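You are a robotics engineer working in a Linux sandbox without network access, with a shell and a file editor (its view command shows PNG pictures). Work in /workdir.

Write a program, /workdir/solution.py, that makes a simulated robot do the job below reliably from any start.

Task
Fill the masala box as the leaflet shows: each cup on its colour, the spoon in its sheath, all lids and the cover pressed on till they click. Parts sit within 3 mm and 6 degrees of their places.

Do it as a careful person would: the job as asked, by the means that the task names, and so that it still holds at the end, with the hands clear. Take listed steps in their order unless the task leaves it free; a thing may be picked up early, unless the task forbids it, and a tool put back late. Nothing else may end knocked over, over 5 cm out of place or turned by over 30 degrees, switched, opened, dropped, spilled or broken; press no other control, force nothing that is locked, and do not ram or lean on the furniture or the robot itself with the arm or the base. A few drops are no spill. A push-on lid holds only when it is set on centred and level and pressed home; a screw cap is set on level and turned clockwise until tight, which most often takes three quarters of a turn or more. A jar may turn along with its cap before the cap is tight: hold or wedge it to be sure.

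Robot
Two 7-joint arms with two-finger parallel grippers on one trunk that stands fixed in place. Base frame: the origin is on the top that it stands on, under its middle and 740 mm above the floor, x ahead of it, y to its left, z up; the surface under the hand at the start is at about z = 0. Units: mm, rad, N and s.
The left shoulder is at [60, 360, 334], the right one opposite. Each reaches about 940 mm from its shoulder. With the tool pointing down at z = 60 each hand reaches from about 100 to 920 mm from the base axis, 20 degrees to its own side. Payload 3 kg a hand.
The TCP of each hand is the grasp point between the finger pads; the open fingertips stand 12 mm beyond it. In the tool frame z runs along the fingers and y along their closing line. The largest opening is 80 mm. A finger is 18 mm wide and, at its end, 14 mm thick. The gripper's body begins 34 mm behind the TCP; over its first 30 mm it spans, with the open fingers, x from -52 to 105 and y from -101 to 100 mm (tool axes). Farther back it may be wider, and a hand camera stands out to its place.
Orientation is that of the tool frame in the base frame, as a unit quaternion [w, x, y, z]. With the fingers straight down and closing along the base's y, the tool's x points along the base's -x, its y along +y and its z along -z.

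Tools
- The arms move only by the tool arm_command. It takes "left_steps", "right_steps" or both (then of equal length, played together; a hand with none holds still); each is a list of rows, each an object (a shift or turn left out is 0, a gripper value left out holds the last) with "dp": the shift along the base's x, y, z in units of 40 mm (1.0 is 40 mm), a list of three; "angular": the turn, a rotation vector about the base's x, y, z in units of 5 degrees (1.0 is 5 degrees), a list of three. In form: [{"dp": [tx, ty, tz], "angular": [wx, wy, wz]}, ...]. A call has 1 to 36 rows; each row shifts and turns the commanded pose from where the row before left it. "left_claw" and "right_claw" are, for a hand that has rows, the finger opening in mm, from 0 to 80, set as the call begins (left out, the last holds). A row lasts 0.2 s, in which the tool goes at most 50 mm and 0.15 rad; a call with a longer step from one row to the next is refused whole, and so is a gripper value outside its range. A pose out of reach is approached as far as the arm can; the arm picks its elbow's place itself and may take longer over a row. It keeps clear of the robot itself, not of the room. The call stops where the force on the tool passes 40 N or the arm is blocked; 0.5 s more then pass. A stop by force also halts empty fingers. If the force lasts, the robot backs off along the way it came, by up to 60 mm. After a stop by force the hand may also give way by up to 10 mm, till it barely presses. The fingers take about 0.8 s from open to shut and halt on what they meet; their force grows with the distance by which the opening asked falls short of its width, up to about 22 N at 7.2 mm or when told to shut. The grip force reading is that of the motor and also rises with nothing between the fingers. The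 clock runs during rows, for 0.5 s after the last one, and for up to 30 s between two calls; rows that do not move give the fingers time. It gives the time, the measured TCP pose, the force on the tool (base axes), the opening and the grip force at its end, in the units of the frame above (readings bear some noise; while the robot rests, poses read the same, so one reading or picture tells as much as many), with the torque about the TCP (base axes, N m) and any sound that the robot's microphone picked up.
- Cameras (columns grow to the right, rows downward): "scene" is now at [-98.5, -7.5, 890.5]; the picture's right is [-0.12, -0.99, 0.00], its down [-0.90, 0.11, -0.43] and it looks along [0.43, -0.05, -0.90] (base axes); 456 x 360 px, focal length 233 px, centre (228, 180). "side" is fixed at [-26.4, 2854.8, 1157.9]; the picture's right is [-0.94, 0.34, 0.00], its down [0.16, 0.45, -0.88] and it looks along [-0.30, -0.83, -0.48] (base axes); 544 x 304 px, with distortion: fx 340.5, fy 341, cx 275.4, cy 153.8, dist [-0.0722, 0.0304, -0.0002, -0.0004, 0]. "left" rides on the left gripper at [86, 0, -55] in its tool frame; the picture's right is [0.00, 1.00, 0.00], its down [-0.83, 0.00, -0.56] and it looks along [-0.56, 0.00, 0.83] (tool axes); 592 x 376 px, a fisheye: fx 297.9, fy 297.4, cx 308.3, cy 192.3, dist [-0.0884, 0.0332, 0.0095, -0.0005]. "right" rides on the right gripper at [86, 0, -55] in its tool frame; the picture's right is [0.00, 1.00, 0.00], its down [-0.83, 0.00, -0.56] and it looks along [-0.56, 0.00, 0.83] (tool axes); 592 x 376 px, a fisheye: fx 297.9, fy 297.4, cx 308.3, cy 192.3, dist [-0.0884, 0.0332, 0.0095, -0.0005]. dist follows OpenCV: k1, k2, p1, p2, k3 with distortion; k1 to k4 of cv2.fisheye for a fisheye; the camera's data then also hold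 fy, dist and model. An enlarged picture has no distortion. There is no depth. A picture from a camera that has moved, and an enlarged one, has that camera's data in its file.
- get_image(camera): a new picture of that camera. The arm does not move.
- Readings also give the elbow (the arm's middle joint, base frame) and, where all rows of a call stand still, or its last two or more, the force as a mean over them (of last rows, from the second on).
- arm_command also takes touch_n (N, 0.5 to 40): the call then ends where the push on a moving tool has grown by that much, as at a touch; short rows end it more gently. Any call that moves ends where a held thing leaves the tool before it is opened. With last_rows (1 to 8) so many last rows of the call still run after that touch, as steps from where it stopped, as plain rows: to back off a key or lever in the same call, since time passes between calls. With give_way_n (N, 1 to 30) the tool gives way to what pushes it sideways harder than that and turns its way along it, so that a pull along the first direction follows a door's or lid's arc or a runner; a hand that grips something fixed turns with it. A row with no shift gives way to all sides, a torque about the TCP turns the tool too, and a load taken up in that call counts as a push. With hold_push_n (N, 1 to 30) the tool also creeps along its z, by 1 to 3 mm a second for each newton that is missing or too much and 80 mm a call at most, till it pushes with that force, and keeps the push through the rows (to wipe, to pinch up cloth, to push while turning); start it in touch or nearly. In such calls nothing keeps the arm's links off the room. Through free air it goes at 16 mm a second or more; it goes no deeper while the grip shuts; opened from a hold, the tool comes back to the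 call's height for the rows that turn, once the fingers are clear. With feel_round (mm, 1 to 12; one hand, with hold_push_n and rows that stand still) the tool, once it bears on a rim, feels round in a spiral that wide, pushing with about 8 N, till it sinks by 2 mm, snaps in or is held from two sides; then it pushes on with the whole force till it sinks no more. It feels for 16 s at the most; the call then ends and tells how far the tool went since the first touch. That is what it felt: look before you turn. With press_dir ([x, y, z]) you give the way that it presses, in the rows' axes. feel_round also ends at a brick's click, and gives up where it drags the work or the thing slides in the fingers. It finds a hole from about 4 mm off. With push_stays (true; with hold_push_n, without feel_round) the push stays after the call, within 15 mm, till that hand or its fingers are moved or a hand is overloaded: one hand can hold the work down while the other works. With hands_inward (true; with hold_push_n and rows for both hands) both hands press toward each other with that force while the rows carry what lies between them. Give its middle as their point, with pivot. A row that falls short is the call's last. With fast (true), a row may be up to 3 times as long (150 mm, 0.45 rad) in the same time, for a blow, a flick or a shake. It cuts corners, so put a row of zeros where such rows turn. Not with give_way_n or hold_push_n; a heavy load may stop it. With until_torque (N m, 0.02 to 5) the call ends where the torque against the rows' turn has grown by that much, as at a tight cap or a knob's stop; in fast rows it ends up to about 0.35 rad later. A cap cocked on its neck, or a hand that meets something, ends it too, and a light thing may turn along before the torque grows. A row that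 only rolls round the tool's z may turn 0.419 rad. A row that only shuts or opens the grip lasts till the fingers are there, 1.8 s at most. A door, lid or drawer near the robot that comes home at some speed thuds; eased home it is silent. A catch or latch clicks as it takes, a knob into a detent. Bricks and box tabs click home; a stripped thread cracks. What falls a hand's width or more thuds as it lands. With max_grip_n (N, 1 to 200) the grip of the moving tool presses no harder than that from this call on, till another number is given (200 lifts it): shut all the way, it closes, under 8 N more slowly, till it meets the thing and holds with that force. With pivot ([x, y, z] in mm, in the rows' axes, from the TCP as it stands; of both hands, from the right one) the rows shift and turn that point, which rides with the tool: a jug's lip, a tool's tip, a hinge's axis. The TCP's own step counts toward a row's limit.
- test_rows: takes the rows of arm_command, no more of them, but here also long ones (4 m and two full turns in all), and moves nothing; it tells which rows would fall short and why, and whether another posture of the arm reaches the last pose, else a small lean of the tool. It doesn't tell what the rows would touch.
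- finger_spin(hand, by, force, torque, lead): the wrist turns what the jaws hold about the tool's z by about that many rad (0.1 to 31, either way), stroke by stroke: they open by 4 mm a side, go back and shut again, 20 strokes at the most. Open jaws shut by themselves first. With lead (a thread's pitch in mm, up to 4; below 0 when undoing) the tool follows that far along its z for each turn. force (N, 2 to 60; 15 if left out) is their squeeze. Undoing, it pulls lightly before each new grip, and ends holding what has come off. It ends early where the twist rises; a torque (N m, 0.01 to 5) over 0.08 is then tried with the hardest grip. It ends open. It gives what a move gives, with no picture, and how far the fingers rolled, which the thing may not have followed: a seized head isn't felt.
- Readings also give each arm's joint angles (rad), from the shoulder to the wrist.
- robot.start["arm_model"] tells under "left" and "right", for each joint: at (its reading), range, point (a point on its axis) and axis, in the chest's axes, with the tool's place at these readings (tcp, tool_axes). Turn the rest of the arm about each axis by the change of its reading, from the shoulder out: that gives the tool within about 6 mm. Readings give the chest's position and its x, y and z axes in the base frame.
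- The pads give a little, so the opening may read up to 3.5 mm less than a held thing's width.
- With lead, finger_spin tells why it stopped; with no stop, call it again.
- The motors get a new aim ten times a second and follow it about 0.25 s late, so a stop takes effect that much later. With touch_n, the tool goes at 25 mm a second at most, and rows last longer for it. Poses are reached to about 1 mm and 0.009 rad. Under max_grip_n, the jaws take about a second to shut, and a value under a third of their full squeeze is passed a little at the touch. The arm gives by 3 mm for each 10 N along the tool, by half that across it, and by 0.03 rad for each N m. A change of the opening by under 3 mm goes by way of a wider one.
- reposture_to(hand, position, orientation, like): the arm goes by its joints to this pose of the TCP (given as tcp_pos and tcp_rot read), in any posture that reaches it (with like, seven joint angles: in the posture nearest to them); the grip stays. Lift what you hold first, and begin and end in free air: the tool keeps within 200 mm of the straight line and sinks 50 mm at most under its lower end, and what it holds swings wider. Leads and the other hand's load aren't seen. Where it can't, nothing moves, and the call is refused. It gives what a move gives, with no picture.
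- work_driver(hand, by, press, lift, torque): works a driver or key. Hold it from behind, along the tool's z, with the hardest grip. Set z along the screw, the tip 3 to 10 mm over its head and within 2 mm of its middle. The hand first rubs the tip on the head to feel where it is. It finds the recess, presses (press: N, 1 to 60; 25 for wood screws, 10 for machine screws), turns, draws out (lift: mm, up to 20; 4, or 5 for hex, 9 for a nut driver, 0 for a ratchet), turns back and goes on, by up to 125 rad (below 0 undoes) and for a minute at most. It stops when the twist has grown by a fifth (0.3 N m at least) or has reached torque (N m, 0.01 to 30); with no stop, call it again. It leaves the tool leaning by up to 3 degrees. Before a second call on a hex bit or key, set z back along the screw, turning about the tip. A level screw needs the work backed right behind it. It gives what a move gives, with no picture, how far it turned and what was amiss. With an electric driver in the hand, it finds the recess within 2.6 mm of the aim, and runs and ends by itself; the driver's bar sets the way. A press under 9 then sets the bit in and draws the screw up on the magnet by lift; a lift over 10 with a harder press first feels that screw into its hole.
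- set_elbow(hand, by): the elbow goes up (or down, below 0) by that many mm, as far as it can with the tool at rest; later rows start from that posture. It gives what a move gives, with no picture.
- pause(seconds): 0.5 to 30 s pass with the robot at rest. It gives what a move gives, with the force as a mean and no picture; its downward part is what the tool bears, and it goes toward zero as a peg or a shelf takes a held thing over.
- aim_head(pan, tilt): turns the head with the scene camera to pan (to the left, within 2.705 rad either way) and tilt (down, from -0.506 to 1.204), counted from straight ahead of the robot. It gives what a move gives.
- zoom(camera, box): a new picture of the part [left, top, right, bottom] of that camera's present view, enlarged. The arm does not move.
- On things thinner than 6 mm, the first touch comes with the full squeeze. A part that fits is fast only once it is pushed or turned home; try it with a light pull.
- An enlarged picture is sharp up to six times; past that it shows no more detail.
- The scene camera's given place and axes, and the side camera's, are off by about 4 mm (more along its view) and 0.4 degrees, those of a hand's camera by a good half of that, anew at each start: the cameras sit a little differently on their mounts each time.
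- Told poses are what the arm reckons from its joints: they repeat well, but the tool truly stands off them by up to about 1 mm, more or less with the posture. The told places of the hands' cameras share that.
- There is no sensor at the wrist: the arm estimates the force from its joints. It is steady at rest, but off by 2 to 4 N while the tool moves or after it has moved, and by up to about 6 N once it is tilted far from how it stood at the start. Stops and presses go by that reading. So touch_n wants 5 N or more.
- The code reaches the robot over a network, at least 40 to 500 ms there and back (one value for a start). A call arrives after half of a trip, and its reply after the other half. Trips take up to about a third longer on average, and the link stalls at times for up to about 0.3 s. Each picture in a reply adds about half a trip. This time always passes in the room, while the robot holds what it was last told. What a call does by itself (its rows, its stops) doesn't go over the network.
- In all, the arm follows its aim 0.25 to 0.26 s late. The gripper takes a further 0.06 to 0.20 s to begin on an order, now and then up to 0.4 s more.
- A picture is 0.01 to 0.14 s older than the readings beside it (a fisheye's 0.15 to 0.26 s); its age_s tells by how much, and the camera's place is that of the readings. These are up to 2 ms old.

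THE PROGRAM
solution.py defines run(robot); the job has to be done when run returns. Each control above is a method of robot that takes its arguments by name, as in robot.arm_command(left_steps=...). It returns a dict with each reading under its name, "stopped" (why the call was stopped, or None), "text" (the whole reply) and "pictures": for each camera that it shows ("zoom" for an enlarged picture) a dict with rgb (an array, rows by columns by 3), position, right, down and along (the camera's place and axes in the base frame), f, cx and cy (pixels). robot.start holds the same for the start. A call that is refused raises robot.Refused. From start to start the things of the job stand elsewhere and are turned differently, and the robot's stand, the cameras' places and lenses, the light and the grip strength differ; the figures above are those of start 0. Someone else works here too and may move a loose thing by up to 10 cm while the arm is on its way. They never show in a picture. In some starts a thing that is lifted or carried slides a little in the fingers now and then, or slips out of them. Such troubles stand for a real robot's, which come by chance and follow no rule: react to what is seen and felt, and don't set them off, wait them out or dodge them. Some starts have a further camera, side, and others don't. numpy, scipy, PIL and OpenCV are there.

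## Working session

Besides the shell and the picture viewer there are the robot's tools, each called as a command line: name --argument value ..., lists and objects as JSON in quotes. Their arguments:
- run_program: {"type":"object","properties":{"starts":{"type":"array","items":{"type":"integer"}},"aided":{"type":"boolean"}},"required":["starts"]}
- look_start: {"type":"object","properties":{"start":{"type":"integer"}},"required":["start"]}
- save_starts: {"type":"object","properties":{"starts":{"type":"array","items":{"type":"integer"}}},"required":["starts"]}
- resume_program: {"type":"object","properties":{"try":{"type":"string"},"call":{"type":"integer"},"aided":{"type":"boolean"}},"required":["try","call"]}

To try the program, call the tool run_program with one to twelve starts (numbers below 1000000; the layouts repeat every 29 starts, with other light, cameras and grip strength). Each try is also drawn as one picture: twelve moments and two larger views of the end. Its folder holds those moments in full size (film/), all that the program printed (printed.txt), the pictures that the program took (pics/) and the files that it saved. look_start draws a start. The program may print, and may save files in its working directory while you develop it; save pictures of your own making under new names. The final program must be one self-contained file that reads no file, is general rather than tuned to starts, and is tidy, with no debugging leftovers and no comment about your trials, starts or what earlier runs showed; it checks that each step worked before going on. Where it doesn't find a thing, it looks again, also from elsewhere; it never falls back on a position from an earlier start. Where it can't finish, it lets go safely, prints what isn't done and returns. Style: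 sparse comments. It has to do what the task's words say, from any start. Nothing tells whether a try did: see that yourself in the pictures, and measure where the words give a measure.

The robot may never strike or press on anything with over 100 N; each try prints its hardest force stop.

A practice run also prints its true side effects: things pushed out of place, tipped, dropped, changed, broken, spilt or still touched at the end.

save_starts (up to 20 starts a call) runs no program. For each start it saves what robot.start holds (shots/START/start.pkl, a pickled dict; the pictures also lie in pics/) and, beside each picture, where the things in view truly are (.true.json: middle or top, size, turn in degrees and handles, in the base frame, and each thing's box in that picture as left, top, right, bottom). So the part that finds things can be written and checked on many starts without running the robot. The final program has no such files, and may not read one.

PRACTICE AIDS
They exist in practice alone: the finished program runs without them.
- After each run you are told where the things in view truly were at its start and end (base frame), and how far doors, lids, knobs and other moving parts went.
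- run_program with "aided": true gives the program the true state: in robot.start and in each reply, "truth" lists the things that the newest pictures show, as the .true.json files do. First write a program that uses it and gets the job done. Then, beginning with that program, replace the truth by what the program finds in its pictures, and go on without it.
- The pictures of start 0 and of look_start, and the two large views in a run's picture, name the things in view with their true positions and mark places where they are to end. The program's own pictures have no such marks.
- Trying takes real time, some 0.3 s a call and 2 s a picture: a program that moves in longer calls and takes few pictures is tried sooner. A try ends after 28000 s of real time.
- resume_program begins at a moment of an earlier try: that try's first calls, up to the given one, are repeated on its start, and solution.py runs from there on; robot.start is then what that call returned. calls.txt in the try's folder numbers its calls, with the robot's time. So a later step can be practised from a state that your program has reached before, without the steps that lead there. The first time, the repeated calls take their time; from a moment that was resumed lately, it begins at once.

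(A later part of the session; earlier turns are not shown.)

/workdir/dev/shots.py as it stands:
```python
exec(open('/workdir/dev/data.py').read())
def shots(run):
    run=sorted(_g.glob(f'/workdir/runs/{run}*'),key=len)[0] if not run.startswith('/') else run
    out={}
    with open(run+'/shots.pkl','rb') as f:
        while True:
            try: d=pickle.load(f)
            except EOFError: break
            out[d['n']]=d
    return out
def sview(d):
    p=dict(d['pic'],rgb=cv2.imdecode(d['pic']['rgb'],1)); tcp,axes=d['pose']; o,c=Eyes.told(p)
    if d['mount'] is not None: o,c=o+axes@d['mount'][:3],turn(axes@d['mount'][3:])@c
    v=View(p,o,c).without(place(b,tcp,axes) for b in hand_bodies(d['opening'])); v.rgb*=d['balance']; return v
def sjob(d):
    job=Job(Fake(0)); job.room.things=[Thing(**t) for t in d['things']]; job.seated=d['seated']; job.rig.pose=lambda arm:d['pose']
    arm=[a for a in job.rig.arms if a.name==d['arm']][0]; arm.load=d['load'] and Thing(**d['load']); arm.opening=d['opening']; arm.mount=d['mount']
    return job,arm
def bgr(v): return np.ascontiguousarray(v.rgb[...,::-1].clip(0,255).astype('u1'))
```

```bash
cd /workdir; cat dev/src/40_rig.py dev/src/50_eyes.py dev/src/55_grips.py
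```

```text
# ---------------------------------------------------------------- moving

REST = np.array([330.0, 520.0, 520.0])
MAST_TOP = np.array([-10.0, 0.0, 950.0])


@dataclass
class Approach:
    """The tool's way from free air, through a gate, to where it works."""
    axes: np.ndarray
    start: np.ndarray
    gate: np.ndarray
    end: np.ndarray
    cost: float = 0.0


def pose_only(axes, tcp, cost=0.0):
    return Approach(axes, tcp, tcp, tcp, cost)


class Rig:
    """Moves the arms without touching the room."""

    def __init__(self, robot, room):
        self.robot, self.room, self.state = robot, room, robot.start
        self.arms = [Arm(name, robot.start["arm_model"][name], robot.start["chest position"])
                     for name in ("left", "right")]
        self.failed, self.still = [], False
        for arm, side in zip(self.arms, (1, -1)):
            tcp, axes = REST[None] * [1, side, 1], tool_down([0.0])
            options = arm.inverse(tcp, axes, arm.plain_roll(tcp, axes))[:, 0]
            arm.rest = min(options[arm.slack(options) > 0.1], key=lambda q: abs(q[2]) + abs(q[4]))

    def read(self, arm, what):
        return np.array(self.state[f"{arm.name}_{what}"])

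    def pose(self, arm):
        return self.read(arm, "tcp_pos"), Rotation.from_quat(np.roll(self.read(arm, "tcp_rot"), -1)).as_matrix()

    def joints(self, arm):
        return self.read(arm, "joint angles")

    def other(self, arm):
        return self.arms[arm is self.arms[0]]

    def hand_gap(self, tcp, axes, opening, load=None, skip=()):
        """The distance of a hand and its load to the room, and their points."""
        body = place(HAND_BODY if load is None else np.vstack([HAND_BODY, load.hull()]), tcp, axes)
        fingers = place(finger_points(opening), tcp, axes)
        gaps = self.room.gap(body, skip), self.room.above_floor(body), self.room.gap(fingers, skip, True)
        return np.concatenate(gaps, -1).min(-1), np.concatenate([body, fingers], -2)

    def gaps(self, arm, q, other_q, opening, load=None, skip=()):
        """For rows of joint angles: the distances to the room and to what the robot keeps free round itself."""
        tcp, axes, balls = arm.forward(q)
        room, hand = self.hand_gap(tcp, axes, opening, load, skip)
        links = np.minimum(self.room.gap(balls[:, 4:], skip), self.room.above_floor(balls[:, 4:])) - LINK_RADII[4:]
        room = np.minimum(room, links.min(1))
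        points = np.concatenate([balls[:, 4:], hand], 1)
        radii = np.concatenate([LINK_RADII[4:], np.zeros(hand.shape[1])])
        far = len(LINK_RADII) - 4 - WRIST_BALLS
        own = np.minimum(self.base_gap(points[:, far:], arm.shoulder),
                         self.ball_gap(points[:, far:], balls[:, :3], LINK_RADII[:3]) - 27) - radii[far:]
        other = self.other(arm)
        other_tcp, other_axes, other_balls = other.forward(other_q)
        other_hand = place(np.array([(0, -70, -55), (0, 70, -55), (0, 0, -25), (80, 0, -55)]), other_tcp, other_axes)
        rest = np.min([
            self.ball_gap(points, np.concatenate([other_balls, other_hand], 1), np.r_[LINK_RADII, [55] * 4]) - 72,
            self.base_gap(points, other.shoulder) - 4, self.column_gap(points, MAST_TOP, 92)], 0)
        return room, np.minimum(own.min(1), (rest - radii).min(1))

    def base_gap(self, points, shoulder):
        foot = np.maximum(apart(points, shoulder) - 104, points[..., 2] - 155)
        return np.minimum(foot, self.column_gap(points, shoulder, 80))

    @staticmethod
    def column_gap(points, top, radius):
        return np.hypot(apart(points, top), np.maximum(points[..., 2] - top[2], 0)) - radius

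    @staticmethod
    def ball_gap(points, middles, radii):
        return np.min([np.linalg.norm(points - middles[:, None, k], axis=-1) - r for k, r in enumerate(radii)], 0)

    def postures(self, arm, approaches, opening, skip=(), nearness=0.4, enough=4):
        """The feasible approaches as (cost, approach, joint angles at its start), best first."""
        if approaches:
            ends = (np.array([getattr(a, k) for a in approaches]) for k in ("end", "axes"))
            approaches = [a for a, gap in zip(approaches, self.hand_gap(*ends, opening, None, skip)[0]) if gap > 2]
        if not approaches:
            return []
        spread = np.radians(np.arange(-180, 180, 10))
        which = np.repeat(np.arange(len(approaches)), len(spread))
        axes, start, gate, end, cost = (np.array([getattr(a, k) for a in approaches], float)[which]
                                        for k in ("axes", "start", "gate", "end", "cost"))
        for way in self.failed:
            cost += 3 * ((np.linalg.norm(end - way.end, axis=1) < 20) & (np.abs(axes - way.axes).max((1, 2)) < 0.5))
        roll = arm.plain_roll(end, axes) + np.tile(spread, len(approaches))
        q = np.array([arm.inverse(tcp, axes, roll) for tcp in (start, gate, end)])
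        slack, sweep = arm.slack(q).min(0), np.ptp(q, axis=0)
        branch, i = np.nonzero((slack > 0.07) & (sweep[..., 3:].max(-1) < 0.8))
        q, slack, sweep = q[:, branch, i], slack[branch, i], sweep[branch, i]
        cost = (cost[i] + 5 * np.maximum(0.3 - slack, 0) + 0.6 * np.abs(q[2, :, 2]) + 0.4 * np.abs(q[2, :, 4])
                + 0.5 * sweep.max(1, initial=0) + nearness * np.abs(q[0] - self.joints(arm)).max(1, initial=0))
        for refused in arm.refused:
            cost += 3 * (np.abs(q[0] - refused).max(1, initial=0) < 0.4)
        found, other_q = {}, self.other(arm).rest
        for batch in np.array_split(np.argsort(cost), max(1, len(cost) // 60)):
            if not len(batch) or (len(found) >= enough and cost[batch[0]] > min(f[0] for f in found.values())):
                break
            room, own = np.minimum(self.gaps(arm, q[0, batch], other_q, opening, arm.load, skip),
                                   self.gaps(arm, q[2, batch], other_q, opening, None, skip))
            total = cost[batch] + 0.15 * np.maximum(20 - room, 0) + 0.2 * np.maximum(12 - own, 0)
            for k in np.nonzero((room > 2) & (own > 0))[0]:
                n = which[i[batch[k]]]
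                if total[k] < found.get(n, [np.inf])[0]:
                    found[n] = (total[k], approaches[n], q[0, batch[k]])
        return sorted(found.values(), key=lambda f: f[0])

    def handiest(self, approaches):
        return min(self.arms, key=lambda arm: min((f[0] for f in self.postures(arm, approaches, arm.opening)), default=np.inf))

    def route(self, arm, goal):
        """Joint angles to pass through on a clear way to the goal, by a lazily checked road map."""
        start = self.joints(arm)
        gaps = partial(self.gaps, arm, other_q=self.joints(self.other(arm)), opening=arm.opening, load=arm.load)
        upright = arm.load.axes if arm.load else DOWN
        tcp, axes, _ = arm.forward([start, goal])
        room, own = gaps([start, goal])
        least_room, least_own = min(15, room.min() - 1), min(11, own.min() - 2)
        lowest = min(tcp[:, 2].min() - 15, 130)
        lean = 1.2 if arm.load is None else 0.3 if arm.load.kind == "cup" else 0.7
        lean = max(lean, between(axes @ upright[:, 2], UP).max() + 0.05)

        def fine(q):
            p, r, _ = arm.forward(q)
            a, b = gaps(q)
            return (a > least_room) & (b > least_own) & (p[:, 2] > lowest) & (between(r @ upright[:, 2], UP) < lean)

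        def clear(a, b):
            return fine(np.linspace(a, b, int(np.abs(a - b).max() / 0.04) + 3)[1:-1]).all()

        if clear(start, goal):
            return [goal]
        n = 6000
        share = RANDOM.uniform(-0.1, 1.1, (n, 1))
        via = tcp[0] + share * (tcp[1] - tcp[0]) + RANDOM.normal(size=(n, 3)) * [70, 70, 50] + [15, 0, 25]
        level = rot(2, RANDOM.uniform(-np.pi, np.pi, n)) @ upright.T
        nodes = arm.inverse(via, level, RANDOM.uniform(-np.pi, np.pi, n)).reshape(-1, 7)
        nodes = nodes[arm.slack(nodes) > 0.1]
        detour = np.linalg.norm(nodes - start, axis=1) + np.linalg.norm(nodes - goal, axis=1)
        nodes = nodes[np.argsort(detour * RANDOM.uniform(1, 1.5, len(nodes)))[:700]]
        nodes = np.vstack([start, goal, nodes[fine(nodes)][:350]])
        length = np.linalg.norm(nodes[:, None] - nodes, axis=-1)
        cost, passed = length + 0.25 * length ** 2 + 0.5, set()
        for _ in range(400):
            _, before = dijkstra(cost, indices=0, return_predecessors=True)
            if before[1] < 0:
                break
            way = [1]
            while way[0]:
                way.insert(0, before[way[0]])
            for a, b in zip(way, way[1:]):
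                if (a, b) not in passed and not clear(nodes[a], nodes[b]):
                    cost[a, b] = cost[b, a] = 0
                    break
                passed.add((a, b))
            else:
                k, short = 0, []
                while way[k] != 1:
                    k = next(j for j in range(len(way) - 1, k, -1) if j == k + 1 or clear(nodes[way[k]], nodes[way[j]]))
                    short.append(nodes[way[k]])
                return short
        raise NoWay(f"no clear way for the {arm.name} arm")

    def call(self, arm, control, **arguments):
        """Runs one of the robot's controls and makes sure that the hand still has its load."""
        try:
            self.state = getattr(self.robot, control)(**arguments)
        except self.robot.Refused as why:
            raise NoWay(f"{control} was refused: {why}")
        self.still = control == "pause"
        arm.opening = max(float(self.read(arm, "width")), 0.0)
        if arm.load and (arm.opening < 4 or "left the" in (self.state["stopped"] or "")):
            kind, arm.load = arm.load.kind, None
            raise Lost(f"the {kind} slipped out of the {arm.name} hand")
        return self.state

    def repose(self, arm, goal, halvings=2):
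        """Goes by the joints; in halves where the tool would swing wide or the robot finds no way."""
        start = self.joints(arm)
        tcp, axes, _ = arm.forward(np.linspace(start, goal, 17))
        wide = (np.linalg.norm(tcp - np.linspace(tcp[0], tcp[-1], 17), axis=1).max() > 170
                or tcp[:, 2].min() < tcp[[0, -1], 2].min() - 40)
        if not wide:
            try:
                self.call(arm, "reposture_to", hand=arm.name, position=tcp[-1].tolist(), like=goal.tolist(),
                          orientation=np.roll(Rotation.from_matrix(axes[-1]).as_quat(), 1).tolist())
                if self.state["stopped"]:
                    raise Trouble(self.state["stopped"])
                return
            except NoWay:
                if not halvings:
                    raise
        for q in ((start + goal) / 2, goal):
            self.repose(arm, q, halvings - (not wide))

    def travel(self, arm, goal):
        if np.abs(goal - self.joints(arm)).max() > 0.02:
            for q in self.route(arm, goal):
                self.repose(arm, q)

    def park(self, arm):
        if np.abs(arm.rest - self.joints(arm)).max() > 0.15:
            self.travel(arm, arm.rest)

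    def rows(self, arm, legs, axes):
        """Rows from the tool's pose through (place, row length) pairs; the first leg also turns it."""
        here, now = self.pose(arm)
        spin, rows = Rotation.from_matrix(axes @ now.T).as_rotvec(), []
        for there, step in legs:
            n = int(max(1, np.ceil(np.linalg.norm(there - here) / step), np.ceil(np.linalg.norm(spin) / 0.1)))
            rows += [{"dp": ((there - here) / n / 40).tolist(), "angular": (np.degrees(spin) / n / 5).tolist()}] * n
            here, spin = there, np.zeros(3)
        return {f"{arm.name}_steps": rows}

    def reaches(self, arm, way):
        rows = self.rows(arm, [(way.gate, 25), (way.end, 25)], way.axes)
        return "every row is in reach" in self.robot.test_rows(**rows)["text"]

    def go(self, arm, approaches, skip=()):
        """Goes to the start of the best approach that the arm can follow."""
        self.park(self.other(arm))
        why = f"the {arm.name} arm cannot get there"
        for _ in range(6):
            found = self.postures(arm, approaches, arm.opening, skip)
            if not found:
                break
            _, way, q = found[0]
            approaches = [other for other in approaches if other is not way]
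            try:
                self.travel(arm, q)
                if way.end is way.start or self.reaches(arm, way):
                    return way
            except NoWay as trouble:
                why = trouble
            arm.refused.append(q)
        raise NoWay(why)

    def slide(self, arm, legs, axes=None, **options):
        """Straight moves; tells whether something stopped them."""
        self.call(arm, "arm_command", **self.rows(arm, legs, self.pose(arm)[1] if axes is None else axes), **options)
        return bool(self.state["stopped"]) or "hand out of reach" in self.state["text"]

    def calm(self, arm):
        if not self.still:
            self.call(arm, "pause", seconds=0.5)

    def stay(self, arm, rows=1, **options):
        self.call(arm, "arm_command", **{f"{arm.name}_steps": [{}] * rows}, **options)

    def grip(self, arm, opening, force=200):
        self.stay(arm, **{f"{arm.name}_claw": float(opening)}, max_grip_n=force)
        return arm.opening
# ---------------------------------------------------------------- looking

CAMERA = np.array([86.0, 0.0, -55.0])


def outlooks(point, distance=350):
    """Poses in which the hand camera looks down on a point."""
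    sight = rot(1, np.radians(-24)) @ UP
    axes = [(tool_down(yaw, np.radians(pitch)), cost) for pitch, cost in ((24, 0), (12, 0.5)) for yaw in YAWS]
    return [pose_only(a, point - a @ (distance * sight + CAMERA), cost) for a, cost in axes]


def slant_outlooks(thing, distance=210):
    """Poses in which the hand camera sees a thing aslant."""
    poses = []
    for pitch, cost in ((0, 0), (15, 0), (30, 0.6)):
        for aside in (-0.6, -0.3, 0, 0.3, 0.6):
            sight = unit(np.array([-0.4, aside, 1]))
            for axes in tool_down(YAWS, np.radians(pitch)):
                slant = between(-axes @ sight, thing.axis)
                if 0.55 < slant < 0.85:
                    poses.append(pose_only(axes, thing.at(25) - axes @ (distance * sight + CAMERA), cost))
    return poses


class Eyes:
    """Takes pictures with the hand cameras."""

    def __init__(self, rig):
        self.rig, self.lenses, self.balance = rig, {}, {}
        for arm in rig.arms:
            picture, (tcp, axes) = rig.state["pictures"][arm.name], rig.pose(arm)
            origin, camera = self.told(picture)
            self.lenses[arm] = Lens(picture, (origin - tcp) @ axes, axes.T @ camera)
            self.balance[arm] = np.ones(3, np.float32)

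    @staticmethod
    def told(picture):
        return np.array(picture["position"]), np.array([picture["right"], picture["down"], picture["along"]]).T

    def view(self, arm, picture):
        tcp, axes = self.rig.pose(arm)
        origin, camera = self.told(picture)
        if arm.mount is not None:
            origin, camera = origin + axes @ arm.mount[:3], turn(axes @ arm.mount[3:]) @ camera
        view = View(picture, origin, camera).without(place(body, tcp, axes) for body in hand_bodies(arm.opening))
        if view.fisheye is not None:
            shanks = [(11, s * (arm.opening / 2 + y), -z) for s in (1, -1) for y in range(13, 21) for z in range(16, 25)]
            grey = np.median(view.colour(place(np.array(shanks), tcp, axes)), 0)
            self.balance[arm] = grey.mean() / grey
        view.rgb *= self.balance[arm]
        return view

    def past_load(self, arm, view):
        if arm.load is None or arm.load.kind == "cover":
            return view
        return view.without([arm.load.carried(*self.rig.pose(arm)).hull()])

    def wide(self, arm):
        self.rig.calm(arm)
        return self.past_load(arm, self.view(arm, self.rig.robot.get_image(camera=arm.name)["pictures"][arm.name]))

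    def close(self, arm, points):
        """An enlarged picture that takes in these points."""
        self.rig.calm(arm)
        lens, (tcp, axes) = self.lenses[arm], self.rig.pose(arm)
        uv = lens.project((points - tcp) @ axes)
        half = np.clip(np.ptp(uv, axis=0).max() / 2 + 22, 60, lens.size.min() / 2)
        middle = np.clip((uv.min(0) + uv.max(0)) / 2, half, lens.size - half)
        box = np.clip(np.r_[middle - half, middle + half], 0, np.tile(lens.size, 2))
        return self.view(arm, self.rig.robot.zoom(camera=arm.name, box=box.tolist())["pictures"]["zoom"])
# ---------------------------------------------------------------- holding and placing

# Opening before the grip, width when held, and squeeze.
GRIPS = {"lid": (30, 13, 200), "capped": (30, 13, 200), "cup": (70, 52, 200), "cover": (46, 26, 200),
         "spoon": (28, 15.7, 12)}
PITCH_COSTS = {0: 0, 15: 0.1, 30: 0.8, -15: 0.8, 40: 1.6, -27: 2, 50: 2.5, -38: 3, 58: 3.2, -48: 4, 70: 4}


def holds(kind, awkward=False):
    """The ways to hold a kind of thing, plainest first: the thing in the tool's axes, with a cost."""
    thing = Thing(kind, np.zeros(3))
    if kind == "spoon":
        return [(thing.seen_from(np.array([-5, 0, 53]), tool_down(yaw, np.radians(pitch))), cost)
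                for yaw, pitch, cost in ((0, -10, 0), (np.pi, 10, 3))]
    tips = {"lid": 12.5, "capped": 12.5 + LID_ON_CUP, "cup": 10, "cover": 16}[kind]
    found = []
    for pitch, cost in PITCH_COSTS.items():
        c, s = np.cos(np.radians(pitch)), abs(np.sin(np.radians(pitch)))
        for lean, shy in ((0, 3), (0.17, 0), (-0.17, 0), (0.17, 3), (-0.17, 3)) if awkward else ((0, 0),):
            tcp = [np.sign(pitch) * (max(12 * s - 9 * c, 0) + shy), 0, tips + 12 * c + 9 * s + 20 * abs(lean)]
            found.append((thing.seen_from(np.array(tcp), rot(0, lean) @ tool_down(0, np.radians(pitch))), cost + shy / 3))
    return found


def pitch_of(hold):
    return np.degrees(np.arctan2(hold.axis[0], -hold.axis[2]))


def squared(load):
    """A load as the closing pads leave it: midway between them and square to their faces."""
    height = SIZE[load.kind][1] - 5
    axes = swing(load.axis, load.axis * [1, 0, 1]) @ load.axes
    return replace(load, axes=axes, pos=load.at(height) * [1, 0, 1] - height * axes[:, 2])


@dataclass
class Berth:
    """Where a thing's foot is or is to be, fixed to the thing that is looked at for it."""
    on: Thing
    offset: tuple = (0, 0, 0)
    lift: float = 25
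    back: tuple = (0, 0, -70)
    pitches: tuple = (-90, 90)

    @property
    def foot(self):
        return self.on.pos + self.on.axes @ self.offset

    @property
    def skip(self):
        return () if self.on.kind == "box" else (self.on,)

    def outskirts(self):
        """What a picture of the berth has to take in."""
        if self.on.kind in ("box", "spot"):
            return self.foot + np.vstack([ring(60, z, 8) for z in (0, 30)])
        return self.on.hull()

    def way(self, hold, axes):
        """The approach that turns the tool least from these axes."""
        # What is held too steeply for the hand to clear the table is set down on its edge.
        lean = 0
        if self.on.kind == "spot":
            lean = np.radians(pitch_of(hold) - np.clip(pitch_of(hold), -36, 65 if hold.kind == "capped" else 50))
        if hold.kind == "spoon":
            axes = self.on.axes @ hold.axes.T
        else:
            axes = swing(axes @ rot(1, lean) @ hold.axis, self.on.axis) @ axes
        end = self.foot + SIZE[hold.kind][0] * abs(np.sin(lean)) * UP - axes @ hold.pos
        gate = end + self.lift * self.on.axis
        return Approach(axes, gate + axes @ self.back, gate, end)

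    def ways(self, hold):
        yaws = [0.0] if hold.kind == "spoon" else np.radians(np.arange(0, 360, 10))
        return [self.way(hold, self.on.axes @ rot(2, yaw) @ hold.axes.T) for yaw in yaws]

    def suits(self, hold):
        return self.pitches[0] < pitch_of(hold) < self.pitches[1]
```

```bash
cd /workdir; cat dev/src/60_job.py
```

```text
# ---------------------------------------------------------------- keeping track of the things

SURVEY = {"left": ((500, 350), (250, 350), (250, 100), (500, 100)),
          "right": ((500, -150), (250, -150), (250, -400), (250, -620), (500, -620), (500, -400))}
SURVEY_SHIFTS = ((0, 0), (90, 120), (-70, -90))
SMALL = ("cup", "lid", "capped")


class Lookout:
    """Finds and measures the things."""

    def __init__(self, robot):
        self.room = Room()
        self.rig = Rig(robot, self.room)
        self.eyes = Eyes(self.rig)
        self.seated, self.capped = [], []
        self.stowed = self.surveyed = False

    def one(self, kind):
        things = self.room.all(kind)
        if not things:
            raise Missing(f"no {kind} is to be seen")
        return things[0]

    def cup(self, spice):
        for thing in self.room.things:
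            if thing.spice == spice:
                return thing
        raise Missing(f"the {spice} cup is not to be seen")

    def sightings(self, arm, view, kinds, known=()):
        """(camera's place, thing) pairs from a wide view; small things not yet well known get an enlarged picture."""
        finders = {"box": partial(boxes, seated=self.seated), "cover": covers, "holder": holders}
        seen = [(view.origin, thing) for kind in kinds if kind in finders for thing in finders[kind](view)]
        small = [kind for kind in kinds if kind in SMALL]
        for thing in small_things(view, small) if small else ():
            near = [t.score for _, t in known if t.kind in SMALL and apart(t.at(20), thing.at(20)) < 25]
            if max(near, default=0) < 0.7 and len(near) < 3:
                close = self.eyes.past_load(arm, self.eyes.close(arm, thing.hull()))
                thing = identify(close, thing, small)
                if thing.score > 0.48:
                    seen.append((close.origin, replace(thing, tint=filling(view, thing))))
        return seen

    def survey(self):
        """Looks over the whole table, and again from other places while something is missing."""
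        left = [spice for spice in SEATS if spice not in self.seated]
        unlidded = [spice for spice in left if spice not in self.capped]
        wanted = {"box": 1, "cover": 1, "holder": int(not self.stowed), "cup": len(unlidded), "lid": len(unlidded),
                  "capped": len(left) - len(unlidded)}
        floor, seen = False, []
        for shift in SURVEY_SHIFTS:
            for arm in self.rig.arms:
                for aim in SURVEY[arm.name]:
                    try:
                        self.rig.go(arm, outlooks(np.r_[np.add(aim, shift), 0]))
                    except NoWay:
                        continue
                    view = self.eyes.wide(arm)
                    floor = floor | floor_seen(view)
                    seen += self.sightings(arm, view, [kind for kind in wanted if wanted[kind]], seen)
            self.take_stock(seen, unlidded)
            map_room(floor, self.room)
            if all(len(self.room.all(kind)) >= count for kind, count in wanted.items()):
                break
        self.surveyed = True

    def take_stock(self, seen, unlidded):
        def best(kinds, spacing):
            return best_of([pair for pair in seen if pair[1].kind in kinds], spacing)

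        box, cover = best(["box"], 150)[:1], best(["cover"], 150)[:1]
        small = [t for t in best(SMALL, 40) if all(apart(t.pos, b.pos) > 110 for b in box)]
        cups = name_cups([t for t in small if t.kind == "cup"], unlidded)
        lids = [t for t in small if t.kind == "lid"][:len(unlidded)]
        capped = [replace(t, spice=spice) for t, spice in zip((t for t in small if t.kind == "capped"),
                                                              (s for s in self.capped if s not in self.seated))]
        things = box + cover + cups + lids + capped
        holder = [h for h in best(["holder"], 30) if all(apart(h.pos, t.pos) > SIZE[t.kind][0] for t in things)][:1]
        self.room.things = things + (holder or self.room.all("holder"))
        if not self.stowed:
            self.room.things += [replace(h, kind="spoon") for h in self.room.all("holder")]

    def calibrate(self, arm):
        """Learns how the hand's camera is mounted by turning it over the box."""
        box, shots = self.one("box"), []
        self.rig.go(arm, [pose_only(tool_down(yaw), box.at(170)) for yaw in YAWS])
        tcp, axes = self.rig.pose(arm)
        roll = self.rig.joints(arm)[6]
        for goal in np.clip(roll, arm.low[6] + 1.5, arm.high[6] - 1.5) + np.array([1.2, 0, -1.2]):
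            turned = axes @ rot(2, (goal - roll) * arm.sign[6])
            self.rig.slide(arm, [(tcp, 25)], turned)
            shots.append((self.eyes.close(arm, box.hull()), self.rig.pose(arm)[1]))
        mount, found = mount_error(shots, fit_box(shots[1][0], box, (), [10, 10, 6, 0, 0, 0.1]))
        if found.score < 0.45:
            raise Lost("the box is not where it was seen")
        arm.mount, box.pos, box.axes = mount, found.pos, found.axes

    def measure(self, view, berth):
        """The thing that a berth is fixed to, if it is near where it is thought to be."""
        thing = berth.on
        if thing.kind == "spot":
            points = thing.pos + np.vstack([ring(r, 0, 24) for r in (10, 22, 34)])
            points = points[view.shows(points)]
            return thing if np.sum(~np.any(floor_kinds(view.colour(points)), 0)) < 30 else None
        if thing.kind == "box":
            return measure_box(view, thing, self.seated, berth.offset)
        if thing.kind in ("holder", "spoon"):
            return measure_holder(view, thing)
        if thing.kind == "cup":
            found = fit(view, thing, [5, 5, 0.4 + 3 * thing.tilt, 0, 0, 0])
            return found if found.score > 0.45 and apart(found.pos, thing.pos) < 5 else None
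        found = settle(view, thing, 10)
        return found if found.score > 0.52 else None

    def measure_load(self, arm, view):
        tcp, axes = self.rig.pose(arm)
        load = arm.load.carried(tcp, axes)
        leeway = np.array([3, 2, 1.5, 0.05, 0.1, 0.05] if load.kind == "spoon" else [4, 1.5, 4, 0.04, 0.2, 0.04])
        found = fit(view, load, leeway, None, axes, 24)
        if found.score < 0.55:
            shifted = fit(view, load, 2.5 * leeway, None, axes, 80)
            found = shifted if shifted.score > found.score + 0.1 else found
        if found.score < 0.3:
            raise Trouble(f"the {load.kind} does not sit well in the hand")
        arm.load = found.seen_from(tcp, axes)

    def sight(self, arm, berth):
        """Measures a berth, and the load with it, in one picture."""
        held = [arm.load.carried(*self.rig.pose(arm)).hull()] if arm.load else []
        view = self.eyes.close(arm, np.vstack([berth.outskirts(), *held]))
        if arm.load:
            self.measure_load(arm, view)
        found = self.measure(self.eyes.past_load(arm, view), berth)
        if found:
            berth.on.pos, berth.on.axes = found.pos, found.axes
        return bool(found)

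    def look_down(self, point, arm):
        """Brings this arm's camera over a point, or else the other's; gives the arm."""
        for last in (False, True):
            try:
                self.rig.go(arm, outlooks(point * [1, 1, 0], 300))
                return arm
            except NoWay:
                if last:
                    raise
                arm = self.rig.other(arm)

    def search(self, arm, thing):
        """Looks round for a thing that is no longer where it was."""
        arm = self.look_down(thing.pos, arm)
        kinds = ["holder"] if thing.kind == "spoon" else ["cup", "lid"] if thing.kind in ("cup", "lid") else [thing.kind]
        known = [(None, replace(t, score=1)) for t in self.room.things if t is not thing and t.kind in SMALL]
        found = [t for _, t in self.sightings(arm, self.eyes.wide(arm), kinds, known)
                 if t.kind == thing.kind.replace("spoon", "holder") and apart(t.pos, thing.pos) < 150
                 and (t.kind != "cup" or tint_gap(t.tint, thing.spice) < 0.4)]
        if not found:
            raise Lost(f"the {thing.kind} is not where it was seen")
        best = max(found, key=lambda t: t.score)
        for moved in [thing] + (self.room.all("holder") if thing.kind == "spoon" else []):
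            moved.pos, moved.axes = best.pos, best.axes

    def inspect(self, arm, cup):
        """Measures a cup aslant, as its tilt does not show from straight above."""
        for _ in range(4):
            outlook = self.rig.go(arm, slant_outlooks(cup))
            view = self.eyes.past_load(arm, self.eyes.close(arm, cup.hull()))
            found = max((settle(view, cup, leeway) for leeway in (5, 10)), key=lambda t: t.score)
            if found.score < 0.5 or tint_gap(filling(view, found), cup.spice) > 0.45:
                self.rig.failed.append(outlook)
                self.search(arm, cup)
                continue
            cup.pos, cup.axes, cup.score = found.pos, found.axes, found.score
            if between(view.origin - cup.pos, cup.axis) > 0.4:
                return
        raise Lost(f"the {cup.spice} cup cannot be made out")

    def sits(self, arm, thing, berth):
        """Looks whether what was let go sits in its place."""
        view = self.eyes.close(arm, np.vstack([thing.hull(), berth.on.hull()]))
        box = fit_box(view.without([thing.hull()]), berth.on, self.seated, [8, 8, 0.5, 0, 0, 0.15])
        if box.score > 0.3:
            berth.on.pos, berth.on.axes = box.pos, box.axes
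        shape = raised(LID_TOP, LID_ON_CUP * UP) if thing.kind == "capped" else SHAPES["bowl"]
        found = fit(view, replace(thing, pos=berth.foot), [5, 5, 0.3, 0.12, 0.12, 0.1], shape)
        thing.score = found.score
        return found.score > 0.35 and apart(found.at(40), berth.foot) < 4.5 and found.tilt < 0.1

    def free_spots(self, radius):
        """Flat, free places between the arms, the roomiest first."""
        points = self.room.floor
        level = np.round(points[..., 2] / BOARD_TOP) * BOARD_TOP
        size = int(2 * radius / FLOOR_STEP) + 1
        flat = cv2.erode((np.abs(points[..., 2] - level) < 2).astype(np.uint8), np.ones((size, size))) > 0
        points = np.dstack([points[..., :2], level])[flat]
        room = self.room.gap(points + 10 * UP) - radius
        worth = np.minimum(room, 70) - 0.25 * np.linalg.norm((points[:, :2] - [330, 0]) * [1, 0.6], axis=1)
        worth[(room < 15) | (apart(points, np.array([-10, 0, 0])) < 200) | (points[:, 1] > 420)] = -np.inf
        while np.isfinite(worth.max(initial=-np.inf)):
            spot = points[np.argmax(worth)]
            worth[apart(points, spot) < 50] = -np.inf
            yield Thing("spot", spot)


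# ---------------------------------------------------------------- handling the things

TOUCH = 8.0


class Handler(Lookout):
    """Picks things up, sets them down and presses them on."""

    taken_from = None

    def pick_berth(self, thing):
        if thing.kind == "cover":
            return Berth(thing, back=(0, 0, -105))
        if any(apart(box.pos, thing.pos) < 100 for box in self.room.all("box")):
            return Berth(thing, lift=82, back=(-28, 0, -25))
        return Berth(thing)

    def effort(self, arm, hold, berth):
        found = berth.suits(hold) and self.rig.postures(arm, berth.ways(hold), GRIPS[hold.kind][0], berth.skip, 0, 1)
        return found[0][0] if found else np.inf

    def choose(self, things, onward, awkward=False):
        """The easiest arm, hold and thing; onward(arm, hold) tells the effort of what follows."""
        best = (np.inf, None, None, None)
        for hold, cost in holds(things[0].kind, awkward):
            for arm in self.rig.arms:
                rest = cost + onward(arm, hold) if cost < best[0] else np.inf
                for thing in things:
                    if rest < best[0]:
                        total = rest + self.effort(arm, hold, self.pick_berth(thing))
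                        best = min(best, (total, arm, hold, thing), key=lambda option: option[0])
        return best[1:]

    def hover(self, arm, berth, hold=None):
        """Goes over a berth and looks; gives the way in."""
        for _ in range(5):
            planned = self.rig.go(arm, berth.ways(hold or arm.load), berth.skip)
            if not self.sight(arm, berth):
                if berth.on.kind == "spot":
                    raise NoWay("a place that was free is taken")
                self.rig.failed.append(planned)
                (self.inspect if berth.on.kind == "cup" else self.search)(arm, berth.on)
                continue
            way = berth.way(hold or arm.load, planned.axes)
            if np.linalg.norm(way.end - planned.end) < 15 and np.abs(way.axes - planned.axes).max() < 0.25:
                if self.rig.hand_gap(way.end, way.axes, arm.opening, None, berth.skip)[0] > 0 and self.rig.reaches(arm, way):
                    return way
                self.rig.failed.append(way)
        raise Trouble(f"no way in to the {berth.on.kind} was found")

    def lower(self, arm, way, beyond):
        """Goes through the gate and on until it touches; tells how far short of the end that is."""
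        axis = unit(way.gate - way.end)
        if self.rig.slide(arm, [(way.gate, 15)], way.axes):
            self.rig.failed.append(way)
            raise Trouble(f"the {arm.name} hand was stopped on its way in")
        self.rig.slide(arm, [(way.gate, 5), (way.end + 10 * axis, 5), (way.end - beyond * axis, 2)], way.axes, touch_n=TOUCH)
        return (self.rig.pose(arm)[0] - way.end) @ axis

    def rise(self, arm, way):
        self.rig.slide(arm, [(self.rig.pose(arm)[0] + way.gate - way.end, 10), (way.start, 20)])

    def pick(self, arm, hold, thing):
        opening, width, force = GRIPS[thing.kind]
        if abs(arm.opening - opening) > 2:
            self.rig.grip(arm, opening)
        for _ in range(3):
            way = self.hover(arm, self.pick_berth(thing), hold)
            if self.lower(arm, way, 0) > 2.5:
                self.rig.failed.append(way)
            elif abs(self.rig.grip(arm, 0, force) - width) < 2.5:
                self.room.things.remove(thing)
                self.taken_from = replace(thing, kind="spot")
                arm.load = squared(thing.seen_from(*self.rig.pose(arm)))
                return self.rise(arm, way)
            else:
                self.rig.grip(arm, opening)
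            self.rise(arm, way)
        raise Trouble(f"the {thing.kind} was missed")

    def release(self, arm, way):
        thing, arm.load = arm.load.carried(*self.rig.pose(arm)), None
        self.rig.grip(arm, GRIPS[thing.kind][1] + 10)
        self.rise(arm, way)
        return thing

    def put_down(self, arm):
        kind = arm.load.kind
        if kind == "spoon":
            holder = self.one("holder")
            berths = (Berth(replace(holder, axes=rot(2, yaw)), lift=32) for yaw in YAWS[np.argsort(np.abs(YAWS))])
        elif kind == "cover":
            berths = [Berth(self.taken_from)]
        else:
            berths = (Berth(spot, lift=40, back=(-20, 0, -55)) for spot in self.free_spots(SIZE[kind][0] + 3))
        for berth in islice((berth for berth in berths if self.effort(arm, arm.load, berth) < 8), 6):
            try:
                way = self.hover(arm, berth)
            except NoWay:
                continue
            if self.lower(arm, way, BOARD_TOP + 2) < BOARD_TOP + 3:
                return self.room.things.append(self.release(arm, way))
            self.rise(arm, way)
        raise NoWay(f"there is no place to put the {kind} down")

    def fetch(self, things, onward):
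        """Picks up one of the things in a hold that suits what follows, by way of a free spot if need be."""
        kind = things[0].kind
        for _ in range(3):
            arm, hold, thing = self.choose(things, onward)
            if arm:
                self.pick(arm, hold, thing)
                return arm
            self.shift(things)
            things = self.room.all(kind)[-1:]
        raise NoWay(f"the {kind} cannot be taken to its place")

    def shift(self, things):
        """Moves one of the things to a place that is easier to reach."""
        for awkward in (False, True) if things[0].kind in SMALL else ():
            arm, hold, thing = self.choose(things, lambda arm, hold: 0, awkward)
            if arm:
                self.pick(arm, hold, thing)
                return self.put_down(arm)
        raise NoWay(f"the {things[0].kind} is out of reach")

    def heard_click(self):
        return any(line.startswith("heard") and ("snap" in line or "click" in line)
                   for line in self.rig.state["text"].split("\n"))

    def press_on(self, arm, berth, force):
        """Sets the held lid or cover on and presses till it clicks."""
        for _ in range(3):
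            way = self.hover(arm, berth)
            short = self.lower(arm, way, 4)
            if not self.heard_click() and self.rig.state["stopped"] and short < 5:
                self.rig.stay(arm, 8, hold_push_n=force, press_dir=(-berth.on.axis).tolist())
            if self.heard_click():
                return way
            self.rise(arm, way)
            if berth.on.kind == "cup":
                self.inspect(arm, berth.on)
        raise Trouble(f"the {arm.load.kind} did not click")

    def set_in(self, arm, berth):
        """Lowers the load into its seat or sheath and lets go."""
        for _ in range(4):
            way = self.hover(arm, berth)
            short = self.lower(arm, way, 1.5)
            for options in ({}, {"feel_round": 3}):
                if 2.5 < short < (8 if arm.load.kind == "capped" else 21):
                    self.rig.stay(arm, 6, hold_push_n=6, press_dir=[0, 0, -1], **options)
                    short = self.rig.pose(arm)[0][2] - way.end[2]
            if short < 2.5:
                return self.release(arm, way)
            self.rise(arm, way)
        raise Trouble(f"the {arm.load.kind} did not go into its place")

    def leave(self, arm, thing, berth):
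        """Makes sure that what was let go is in its place."""
        if not self.sits(arm, thing, berth):
            self.rig.go(arm, outlooks(berth.foot, 250))
            if not self.sits(arm, thing, berth):
                raise Lost(f"the {thing.kind} does not sit in its place")

    def clear_hands(self):
        for arm in self.rig.arms:
            tcp, axes = self.rig.pose(arm)
            if arm.load is None and arm.opening < 20:
                self.rig.grip(arm, 26)
            if tcp[2] < 140:
                self.rig.slide(arm, [(tcp + 25 * UP, 10), (np.r_[tcp[:2], 150], 20)])
            if arm.load:
                self.put_down(arm)

    def let_go(self):
        """Sets whatever is still held down right where it is."""
        for arm in self.rig.arms:
            if arm.load:
                tcp, axes = self.rig.pose(arm)
                end = tcp - arm.load.carried(tcp, axes).pos[2] * UP
                way = Approach(axes, tcp, end + 90 * UP, end)
                self.lower(arm, way, 2)
                self.release(arm, way)


# ---------------------------------------------------------------- the job

class Job(Handler):
    def prepare(self):
        for arm in self.rig.arms:
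            if arm.mount is None:
                self.calibrate(arm)

    def stow_spoon(self):
        berth = Berth(self.one("box"), SHEATH, 32)
        arm = self.fetch([self.one("spoon")], partial(self.effort, berth=berth))
        self.leave(arm, self.set_in(arm, berth), berth)
        self.stowed = True

    def fill(self, spice):
        seat = Berth(self.one("box"), SEATS[spice], 82, (-28, 0, -25), (-20, 35))
        arm = None if spice in self.capped else self.cap(spice, seat)
        arm = arm or self.fetch([self.cup(spice)], partial(self.effort, berth=seat))
        self.leave(arm, self.set_in(arm, seat), seat)
        self.seated.append(spice)

    def cap(self, spice, seat):
        """Presses a lid on the cup; gives the arm if it can go on to the seat with the same hold."""
        def berth():
            return Berth(self.cup(spice), LID_ON_CUP * UP, back=(-8, 0, -70), pitches=(-5, 55))

        def onward(arm, hold):
            effort = self.effort(arm, hold, berth())
            as_cup = replace(hold, kind="capped", pos=hold.at(-LID_ON_CUP))
            return effort + (effort < np.inf and min(self.effort(arm, as_cup, seat), 4))

        self.one("lid")
        self.inspect(self.rig.handiest(slant_outlooks(self.cup(spice))), self.cup(spice))
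        if all(self.effort(arm, hold, berth()) == np.inf for hold, _ in holds("lid") for arm in self.rig.arms):
            self.shift([self.cup(spice)])
        arm = self.fetch(self.room.all("lid"), onward)
        way = self.press_on(arm, berth(), 12)
        self.capped.append(spice)
        self.room.things.remove(self.cup(spice))
        arm.load = replace(arm.load, kind="capped", pos=arm.load.at(-LID_ON_CUP), spice=spice)
        self.rise(arm, way)
        if self.effort(arm, arm.load, seat) < 6:
            return arm
        self.put_down(arm)

    def close(self):
        berth = Berth(self.one("box"), COVER_ON_BOX * UP, 30, (0, 0, -60), (-5, 20))
        arm = self.fetch([self.one("cover")], partial(self.effort, berth=berth))
        self.release(arm, self.press_on(arm, berth, 18))

    def attempt(self, name, step):
        """Runs a step, again and again after clearing the hands and looking anew."""
        missing = 0
        for tries in range(10):
            try:
                if tries:
                    self.clear_hands()
                if not self.surveyed:
                    self.survey()
                step()
                return True
            except Trouble as trouble:
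                print(f"{name}: {trouble}")
                self.surveyed &= not isinstance(trouble, Lost) and tries == 0
                missing += isinstance(trouble, Missing)
                if missing > 1:
                    break
        return False

    def finish(self):
        for move in (self.clear_hands, self.let_go, *(partial(self.rig.park, arm) for arm in self.rig.arms)):
            try:
                move()
            except Trouble as trouble:
                print(f"while clearing the hands: {trouble}")


def run(robot):
    job = Job(robot)
    steps = [("cameras checked", job.prepare), ("spoon in its sheath", job.stow_spoon),
             *((f"{spice} cup capped and seated", partial(job.fill, spice)) for spice in SEATS),
             ("cover pressed on", job.close)]
    while steps and job.attempt(*steps[0]):
        steps.pop(0)
    job.finish()
    print("Not done: " + "; ".join(name for name, _ in steps) if steps else "The masala box is filled and closed.")
```

```bash
cd /workdir; ls runs | tail -30; grep -h -B3 -A6 "SLIP" runs/0[01]*/log.txt runs/021*/log.txt 2>/dev/null | cut -c1-200 | head -120; cat dev/rep.sh
```

```text
019_start317
019_start318
020_start401
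020_start402
020_start403
020_start404
020_start405
020_start406
020_start407
020_start408
020_start409
020_start410
020_start411
020_start412
021_start1001
021_start1002
021_start1003
021_start1004
021_start1005
021_start1006
021_start1007
021_start1008
021_start1009
021_start1010
021_start1011
021_start1012
022_start1006
023_start1006
024_start1006
025_start1006
[174 259]     ! arm_command  ['heard: thud']
[174 259]   press_on (right, B<cup chilli [253.2 214.7  12.5] t0.0 s0.77>, 12)
[175 260]     ! reposture_to stopped (right hand): the held thing left the tool; the commanded pose is now the measured one []
[175 260]     SLIP right reposture_to [390.9 243.9 131.9]
[175 260] PRINT chilli cup capped and seated: the lid slipped out of the right hand
[175 260] clear_hands ()
[176 261]   grip -> 25.9 
[177 263] survey ()
[240 335] survey -> None 
        <box [ 407.1 -167.7   -0.7] t0.0 y-9.3 s0.78>
--
[500 895]   lower -> 0.2 way [ 417.  -444.5   43.9] lean 13 yaw -20 off [0.  0.4 0.2] F [-1.6 -0.2  0.4]
[501 896]   grip -> 27.0 
[502 898]   ! arm_command stopped in row 8 (right hand): the held thing left the tool; the commanded pose is now the measured one []
[502 898]   SLIP right arm_command [ 431.7 -447.6  129.7]
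[502 898] PRINT cover pressed on: the cover slipped out of the right hand
[502 898] clear_hands ()
[503 900]   grip -> 25.9 
[504 902] survey ()
[536 960] survey -> None 
        <box [ 404.5 -161.5   -2.2] t0.0 y-16.5 s0.74>
--
[197 287]     measure -> <lid [202.7 -71.7  -0.5] t0.0 s0.71>  err [-0.3  0.3 -0.5] tilt 0
[200 292]     lower -> -0.8 way [202.7 -71.7  25.9] lean 15 yaw -50 off [ 0.5 -0.7 -0.8] F [1.1 0.8 1.2]
[201 293]     grip -> 12.5 
[202 295]     SLIP left arm_command [213.9 -85.4 119. ]
[202 295] PRINT pepper cup capped and seated: the lid slipped out of the left hand
[202 295] clear_hands ()
[203 296]   grip -> 25.9 
[204 297] survey ()
[255 353] survey -> None 
        <box [ 399.1 -187.6   -0.8] t0.0 y-4.6 s0.74>
--
[499 743]   grip -> 26.9 
[500 746] press_on (right, B<box [ 399.  -188.3    0. ] t0.0 y-4.5 s0.74>, 18)
[501 748]   ! reposture_to stopped (right hand): the held thing left the tool; the commanded pose is now the measured one ['heard: thud']
[501 748]   SLIP right reposture_to [ 414.6 -184.7  175.1]
[501 748] PRINT cover pressed on: the cover slipped out of the right hand
[501 748] clear_hands ()
[502 749]   grip -> 25.9 
[502 749] survey ()
[534 802] survey -> None 
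        <box [ 400.5 -187.9   -1.3] t0.0 y-4.5 s0.77>
#!/bin/bash
cd /workdir; grep -E "PRINT|SLIP|REFUSED|UNREACHED|sits -> False|DROP" runs/$1*/log.txt | grep -v "wall \|is filled" | sed -e 's/runs.[0-9]*_//' -e 's/.log.txt//' -e 's/  */ /g' -e 's/reposture_to was refused: it found no way there; nothing moved/noway/' | cut -c1-${W:-150}
```

```bash
cd /workdir; cat dev/drops.py dev/drop_data.py dev/t49.py dev/t50.py; cat dev/sub.py
```

```text
def run(robot):
    import pickle
    robot = _Spy(robot); job = Job(robot); rig = job.rig; R = np.random.default_rng(int(abs(robot.start['left_tcp_pos'][0]) * 100 + abs(robot.start['right_tcp_pos'][1]) * 77)); out = []
    def known(name): return [u for u in _LOG['last'] if u['name'] == name]
    def drop(arm, where, pitch, tag):
        load = arm.load; now = np.radians(pitch_of(load))
        if tag in ('cup',): rig.slide(arm, [(rig.pose(arm)[0] + where, 20)])
        else: rig.go(arm, [pose_only(tool_down(yaw, now + np.radians(pitch)), where) for yaw in YAWS])
        p = rig.pose(arm)[0]; arm.load = None; rig.grip(arm, 50); rig.call(arm, 'pause', seconds=3); _say('DROP', load.kind, tag, p)
        rig.grip(arm, 26); rig.slide(arm, [(p + 40 * UP, 20)])
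        arm = job.look_down(p, arm); job.eyes.wide(arm); n0 = _LOG['n']
        name = _NAMES.get(load.kind, f'{load.spice} cup')
        c = [u for u in known(name) if load.kind != 'lid' or not any(apart(np.array(u['centre']), np.array(v['centre'])) < 8 for v in _LOG['last'] if v['name'].endswith(' cup') and abs(u['centre'][2] - v['centre'][2] - 23.5) < 1.5)
             and not any(apart(np.array(u['centre']), t.at(12)) < 12 for t in job.room.all('lid')) and not any(apart(np.array(u['centre']), np.array(o['true']['centre'])) < 32 for o in out if o['true'] and o['kind'] != 'spoon')]
        true = min(c, key=lambda u: apart(np.array(u['centre']), p)) if c else None
        rec = dict(kind=load.kind, tag=tag, true=true, wide=n0, at=p, zooms=[]); out.append(rec); _say('TRUE', true and (true['centre'], true['tilt']))
        if true:
            c = np.array(true['centre'], float); big = 130 if load.kind == 'cover' else 55; box = job.one('box')
            try:
                if apart(c, p) > 120: arm = job.look_down(c, arm); job.eyes.wide(arm); rec['wide'] = _LOG['n']
                job.eyes.close(arm, c + R.uniform(-10, 10, 3) * [1, 1, 0] + ring(big, 0, 8)); rec['zooms'].append(_LOG['n'])
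                if apart(c, box.pos) < 110: job.eyes.close(arm, box.hull()); rec['box'] = _LOG['n']
                rig.go(arm, [pose_only(tool_down(yaw), c + (110 + 30 * (load.kind == 'cover')) * UP) for yaw in R.choice(YAWS, 5)])
                job.eyes.close(arm, c + ring(big * 0.7, 0, 8)); rec['zooms'].append(_LOG['n'])
            except Trouble as e: _say('no look', e)
            if load.kind != 'cover' and apart(c, box.pos) > 110: job.room.things.append(Thing('holder' if load.kind == 'spoon' else 'cup', c - 15 * UP, spice='x'))
        pickle.dump(out, open('drops.pkl', 'wb'))
    def spot():
        s = list(islice(job.free_spots(45), 5)); return s[R.integers(len(s))].pos
    def capped(spice):
        seat = Berth(job.one('box'), SEATS[spice], 82, (-28, 0, -25), (-20, 35))
        return job.cap(spice, seat) or job.fetch([job.cup(spice)], partial(job.effort, berth=seat))
    def near_box(r, z): return job.one('box').pos + rot(2, R.uniform(0, 7))[:, 0] * r + z * UP
    def s_spoon(): drop(job.fetch([job.one('spoon')], lambda a, h: 0), spot() + 140 * UP, R.uniform(0, 10), 'table'); job.stowed = True
    def s_table(sp): drop(capped(sp), spot() + 140 * UP, R.uniform(45, 85), 'table')
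    def s_box(sp): drop(capped(sp), near_box(R.uniform(10, 105), 150), 0, 'box')
    def s_flip(sp): drop(job.fetch(job.room.all('lid'), lambda a, h: 0), spot() + 130 * UP, R.uniform(85, 105), 'table')
    def s_lidbox(sp): drop(job.fetch(job.room.all('lid'), lambda a, h: 0), near_box(R.uniform(10, 105), 130), 0, 'box')
    def s_cup(sp):
        b = Berth(job.cup(sp), LID_ON_CUP * UP, back=(-8, 0, -70), pitches=(-5, 55))
        arm = job.fetch(job.room.all('lid'), partial(job.effort, berth=b)); job.hover(arm, b); drop(arm, np.r_[R.uniform(-16, 16, 2), -R.uniform(0, 50)], 0, 'cup')
    def s_cover(): drop(job.fetch([job.one('cover')], lambda a, h: 0), near_box(R.uniform(0, 170), 150), 0, 'box')
    k = R.integers(0, 6); names = list(SEATS)
    steps = [job.prepare, s_spoon if R.random() < 0.45 else job.stow_spoon] + [partial(job.fill, s) for s in names[:k]]
    rest = [s_box if R.random() < 0.75 else s_lidbox] + list(R.permutation([s_table, s_flip, s_cup])) + [s_table, s_flip, s_cup]
    steps += [partial(f, s) for f, s in zip(rest, names[k:])] + [s_cover]
    job.survey()
    for step in steps:
        try: step()
        except Trouble as e:
            _say('PRINT', e)
            try: job.clear_hands()
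            except Trouble: break
    _print(len(out))
exec(open('/workdir/dev/shots.py').read())
def drops(pat='020'):
    for r in sorted(_g.glob(f'/workdir/runs/{pat}_*')):
        S=shots(r)
        for d in pickle.load(open(r+'/drops.pkl','rb')): yield r[-3:],d,S
exec(open('/workdir/dev/drop_data.py').read())
def strays(view, things, dbg=None):
    points, rgb, seen = from_above(view.without(t.hull() for t in things), 15, 2.5, 0.85)
    floor = np.any(floor_kinds(rgb), 0) & seen
    odd, floor = (seen & ~floor).astype(np.float32), floor.astype(np.float32)
    odd=cv2.morphologyEx(odd,cv2.MORPH_OPEN,np.ones((OPEN,OPEN)))
    inner, outer = (cv2.blur(odd, (n, n)) * n * n for n in (27, 45))
    score = (inner - 1.0 * (outer - inner)) * 6.25
    if dbg is not None: dbg.append(np.hstack([rgb[...,::-1].clip(0,255).astype('u1')*seen[...,None],np.dstack([odd*255,odd*255,seen*60]).astype('u1')]))
    return [(points[i, j],score[i,j]) for i, j in peaks(cv2.GaussianBlur(score,None,2), 150, 21, 6)]
OPEN=int(sys.argv[1]); ims=[]
for r,d,S in drops():
    t=d['true']
    if not t: continue
    s=S[d['wide']]; v=sview(s); c=np.array(t['centre'],float); things=[Thing(**u) for u in s['things']]
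    if any(u.kind=='box' and apart(u.pos,c)<105 for u in things): continue
    dbg=[]; C=strays(v,things,dbg); c15=c+(v.origin-c)*(15-c[2])/(v.origin-c)[2]
    k=[i for i,(p,sc) in enumerate(C) if apart(p,c15)<25]
    print(r,d['kind'],d['tag'],t['tilt'],'rank',k,'err',[round(apart(C[i][0],c15)) for i in k],[int(sc) for p,sc in C])
    if not k or k[0]>1: ims.append(cv2.resize(dbg[0],(560,280)))
while len(ims)%3: ims.append(0*ims[0])
cv2.imwrite('/workdir/dev/a.png',np.vstack([np.hstack(ims[i:i+3]) for i in range(0,min(len(ims),12),3)]))
exec(open('/workdir/dev/drop_data.py').read())
def any_way_up(view, kind, middle, leeway, count=150):
    """Fits a thing that may lean or lie in any way, with its middle near a point."""
    shape, found = ALL_ROUND[kind], []
    blur = 2.0 ** np.round(np.log2(B / view.pixel(middle)))
    for tilt in FALLEN_TILTS[kind]:
        axes = rot(2, RANDOM.uniform(-np.pi, np.pi, N)) @ rot(1, np.radians(RANDOM.normal(tilt, 5, N)))
        pos = middle + RANDOM.uniform(-1, 1, (N, 3)) * leeway - SIZE[kind][1] / 2 * axes[..., 2]
        rough = agreement(view, shape[::5], Thing(kind, pos, axes), blur)
        found += [fit(view, Thing(kind, pos[i], axes[i]), [6, 6, 14, 0.25, 0.25, 0.25], shape, starts=12) for i in np.argsort(-rough)[:K]]
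    found.sort(key=lambda t: -t.score)
    return max((fit(view, t, [3, 3, 8, 0.15, 0.15, 0.1], shape, starts=24) for t in found[:4]), key=lambda t: t.score)
N,B,K=map(float,sys.argv[2:5]); N=int(N); K=int(K)
R=np.random.default_rng(1); ok=0; n=0
for r,d,S in drops():
    t=d['true']
    if not d['zooms'] or d['kind'] not in sys.argv[1]: continue
    v=sview(S[d['zooms'][0]]); c=np.array(t['centre'],float); k=d['kind']; t0=time.time()
    mid=c+(v.origin-c)*(30-c[2])/(v.origin-c)[2]+R.uniform(-10,10,3)*[1,1,0]
    f=any_way_up(v,k,mid,[18,18,18]); h=18.5 if k=='capped' else SIZE[k][1]/2
    good=np.linalg.norm((f.at(h)-c)*[1,1,0.5])<5 and abs(t['tilt']-np.degrees(f.tilt))<8; ok+=good; n+=1
    if not good or f.score<0.5: print(r,k,d['tag'],'tilt %d/%d'%(t['tilt'],np.degrees(f.tilt)),'err',(f.at(h)-c).round(0),'s%.2f'%f.score,'%.0fs'%(time.time()-t0),good,flush=True)
print(ok,n)
def sub(p,*pairs):
    p='/workdir/dev/src/'+p if '/' not in p else '/workdir/'+p; s=open(p).read()
    for a,b in zip(pairs[::2],pairs[1::2]):
        assert s.count(a)==1,(p,a,s.count(a)); s=s.replace(a,b)
    open(p,'w').write(s)
```

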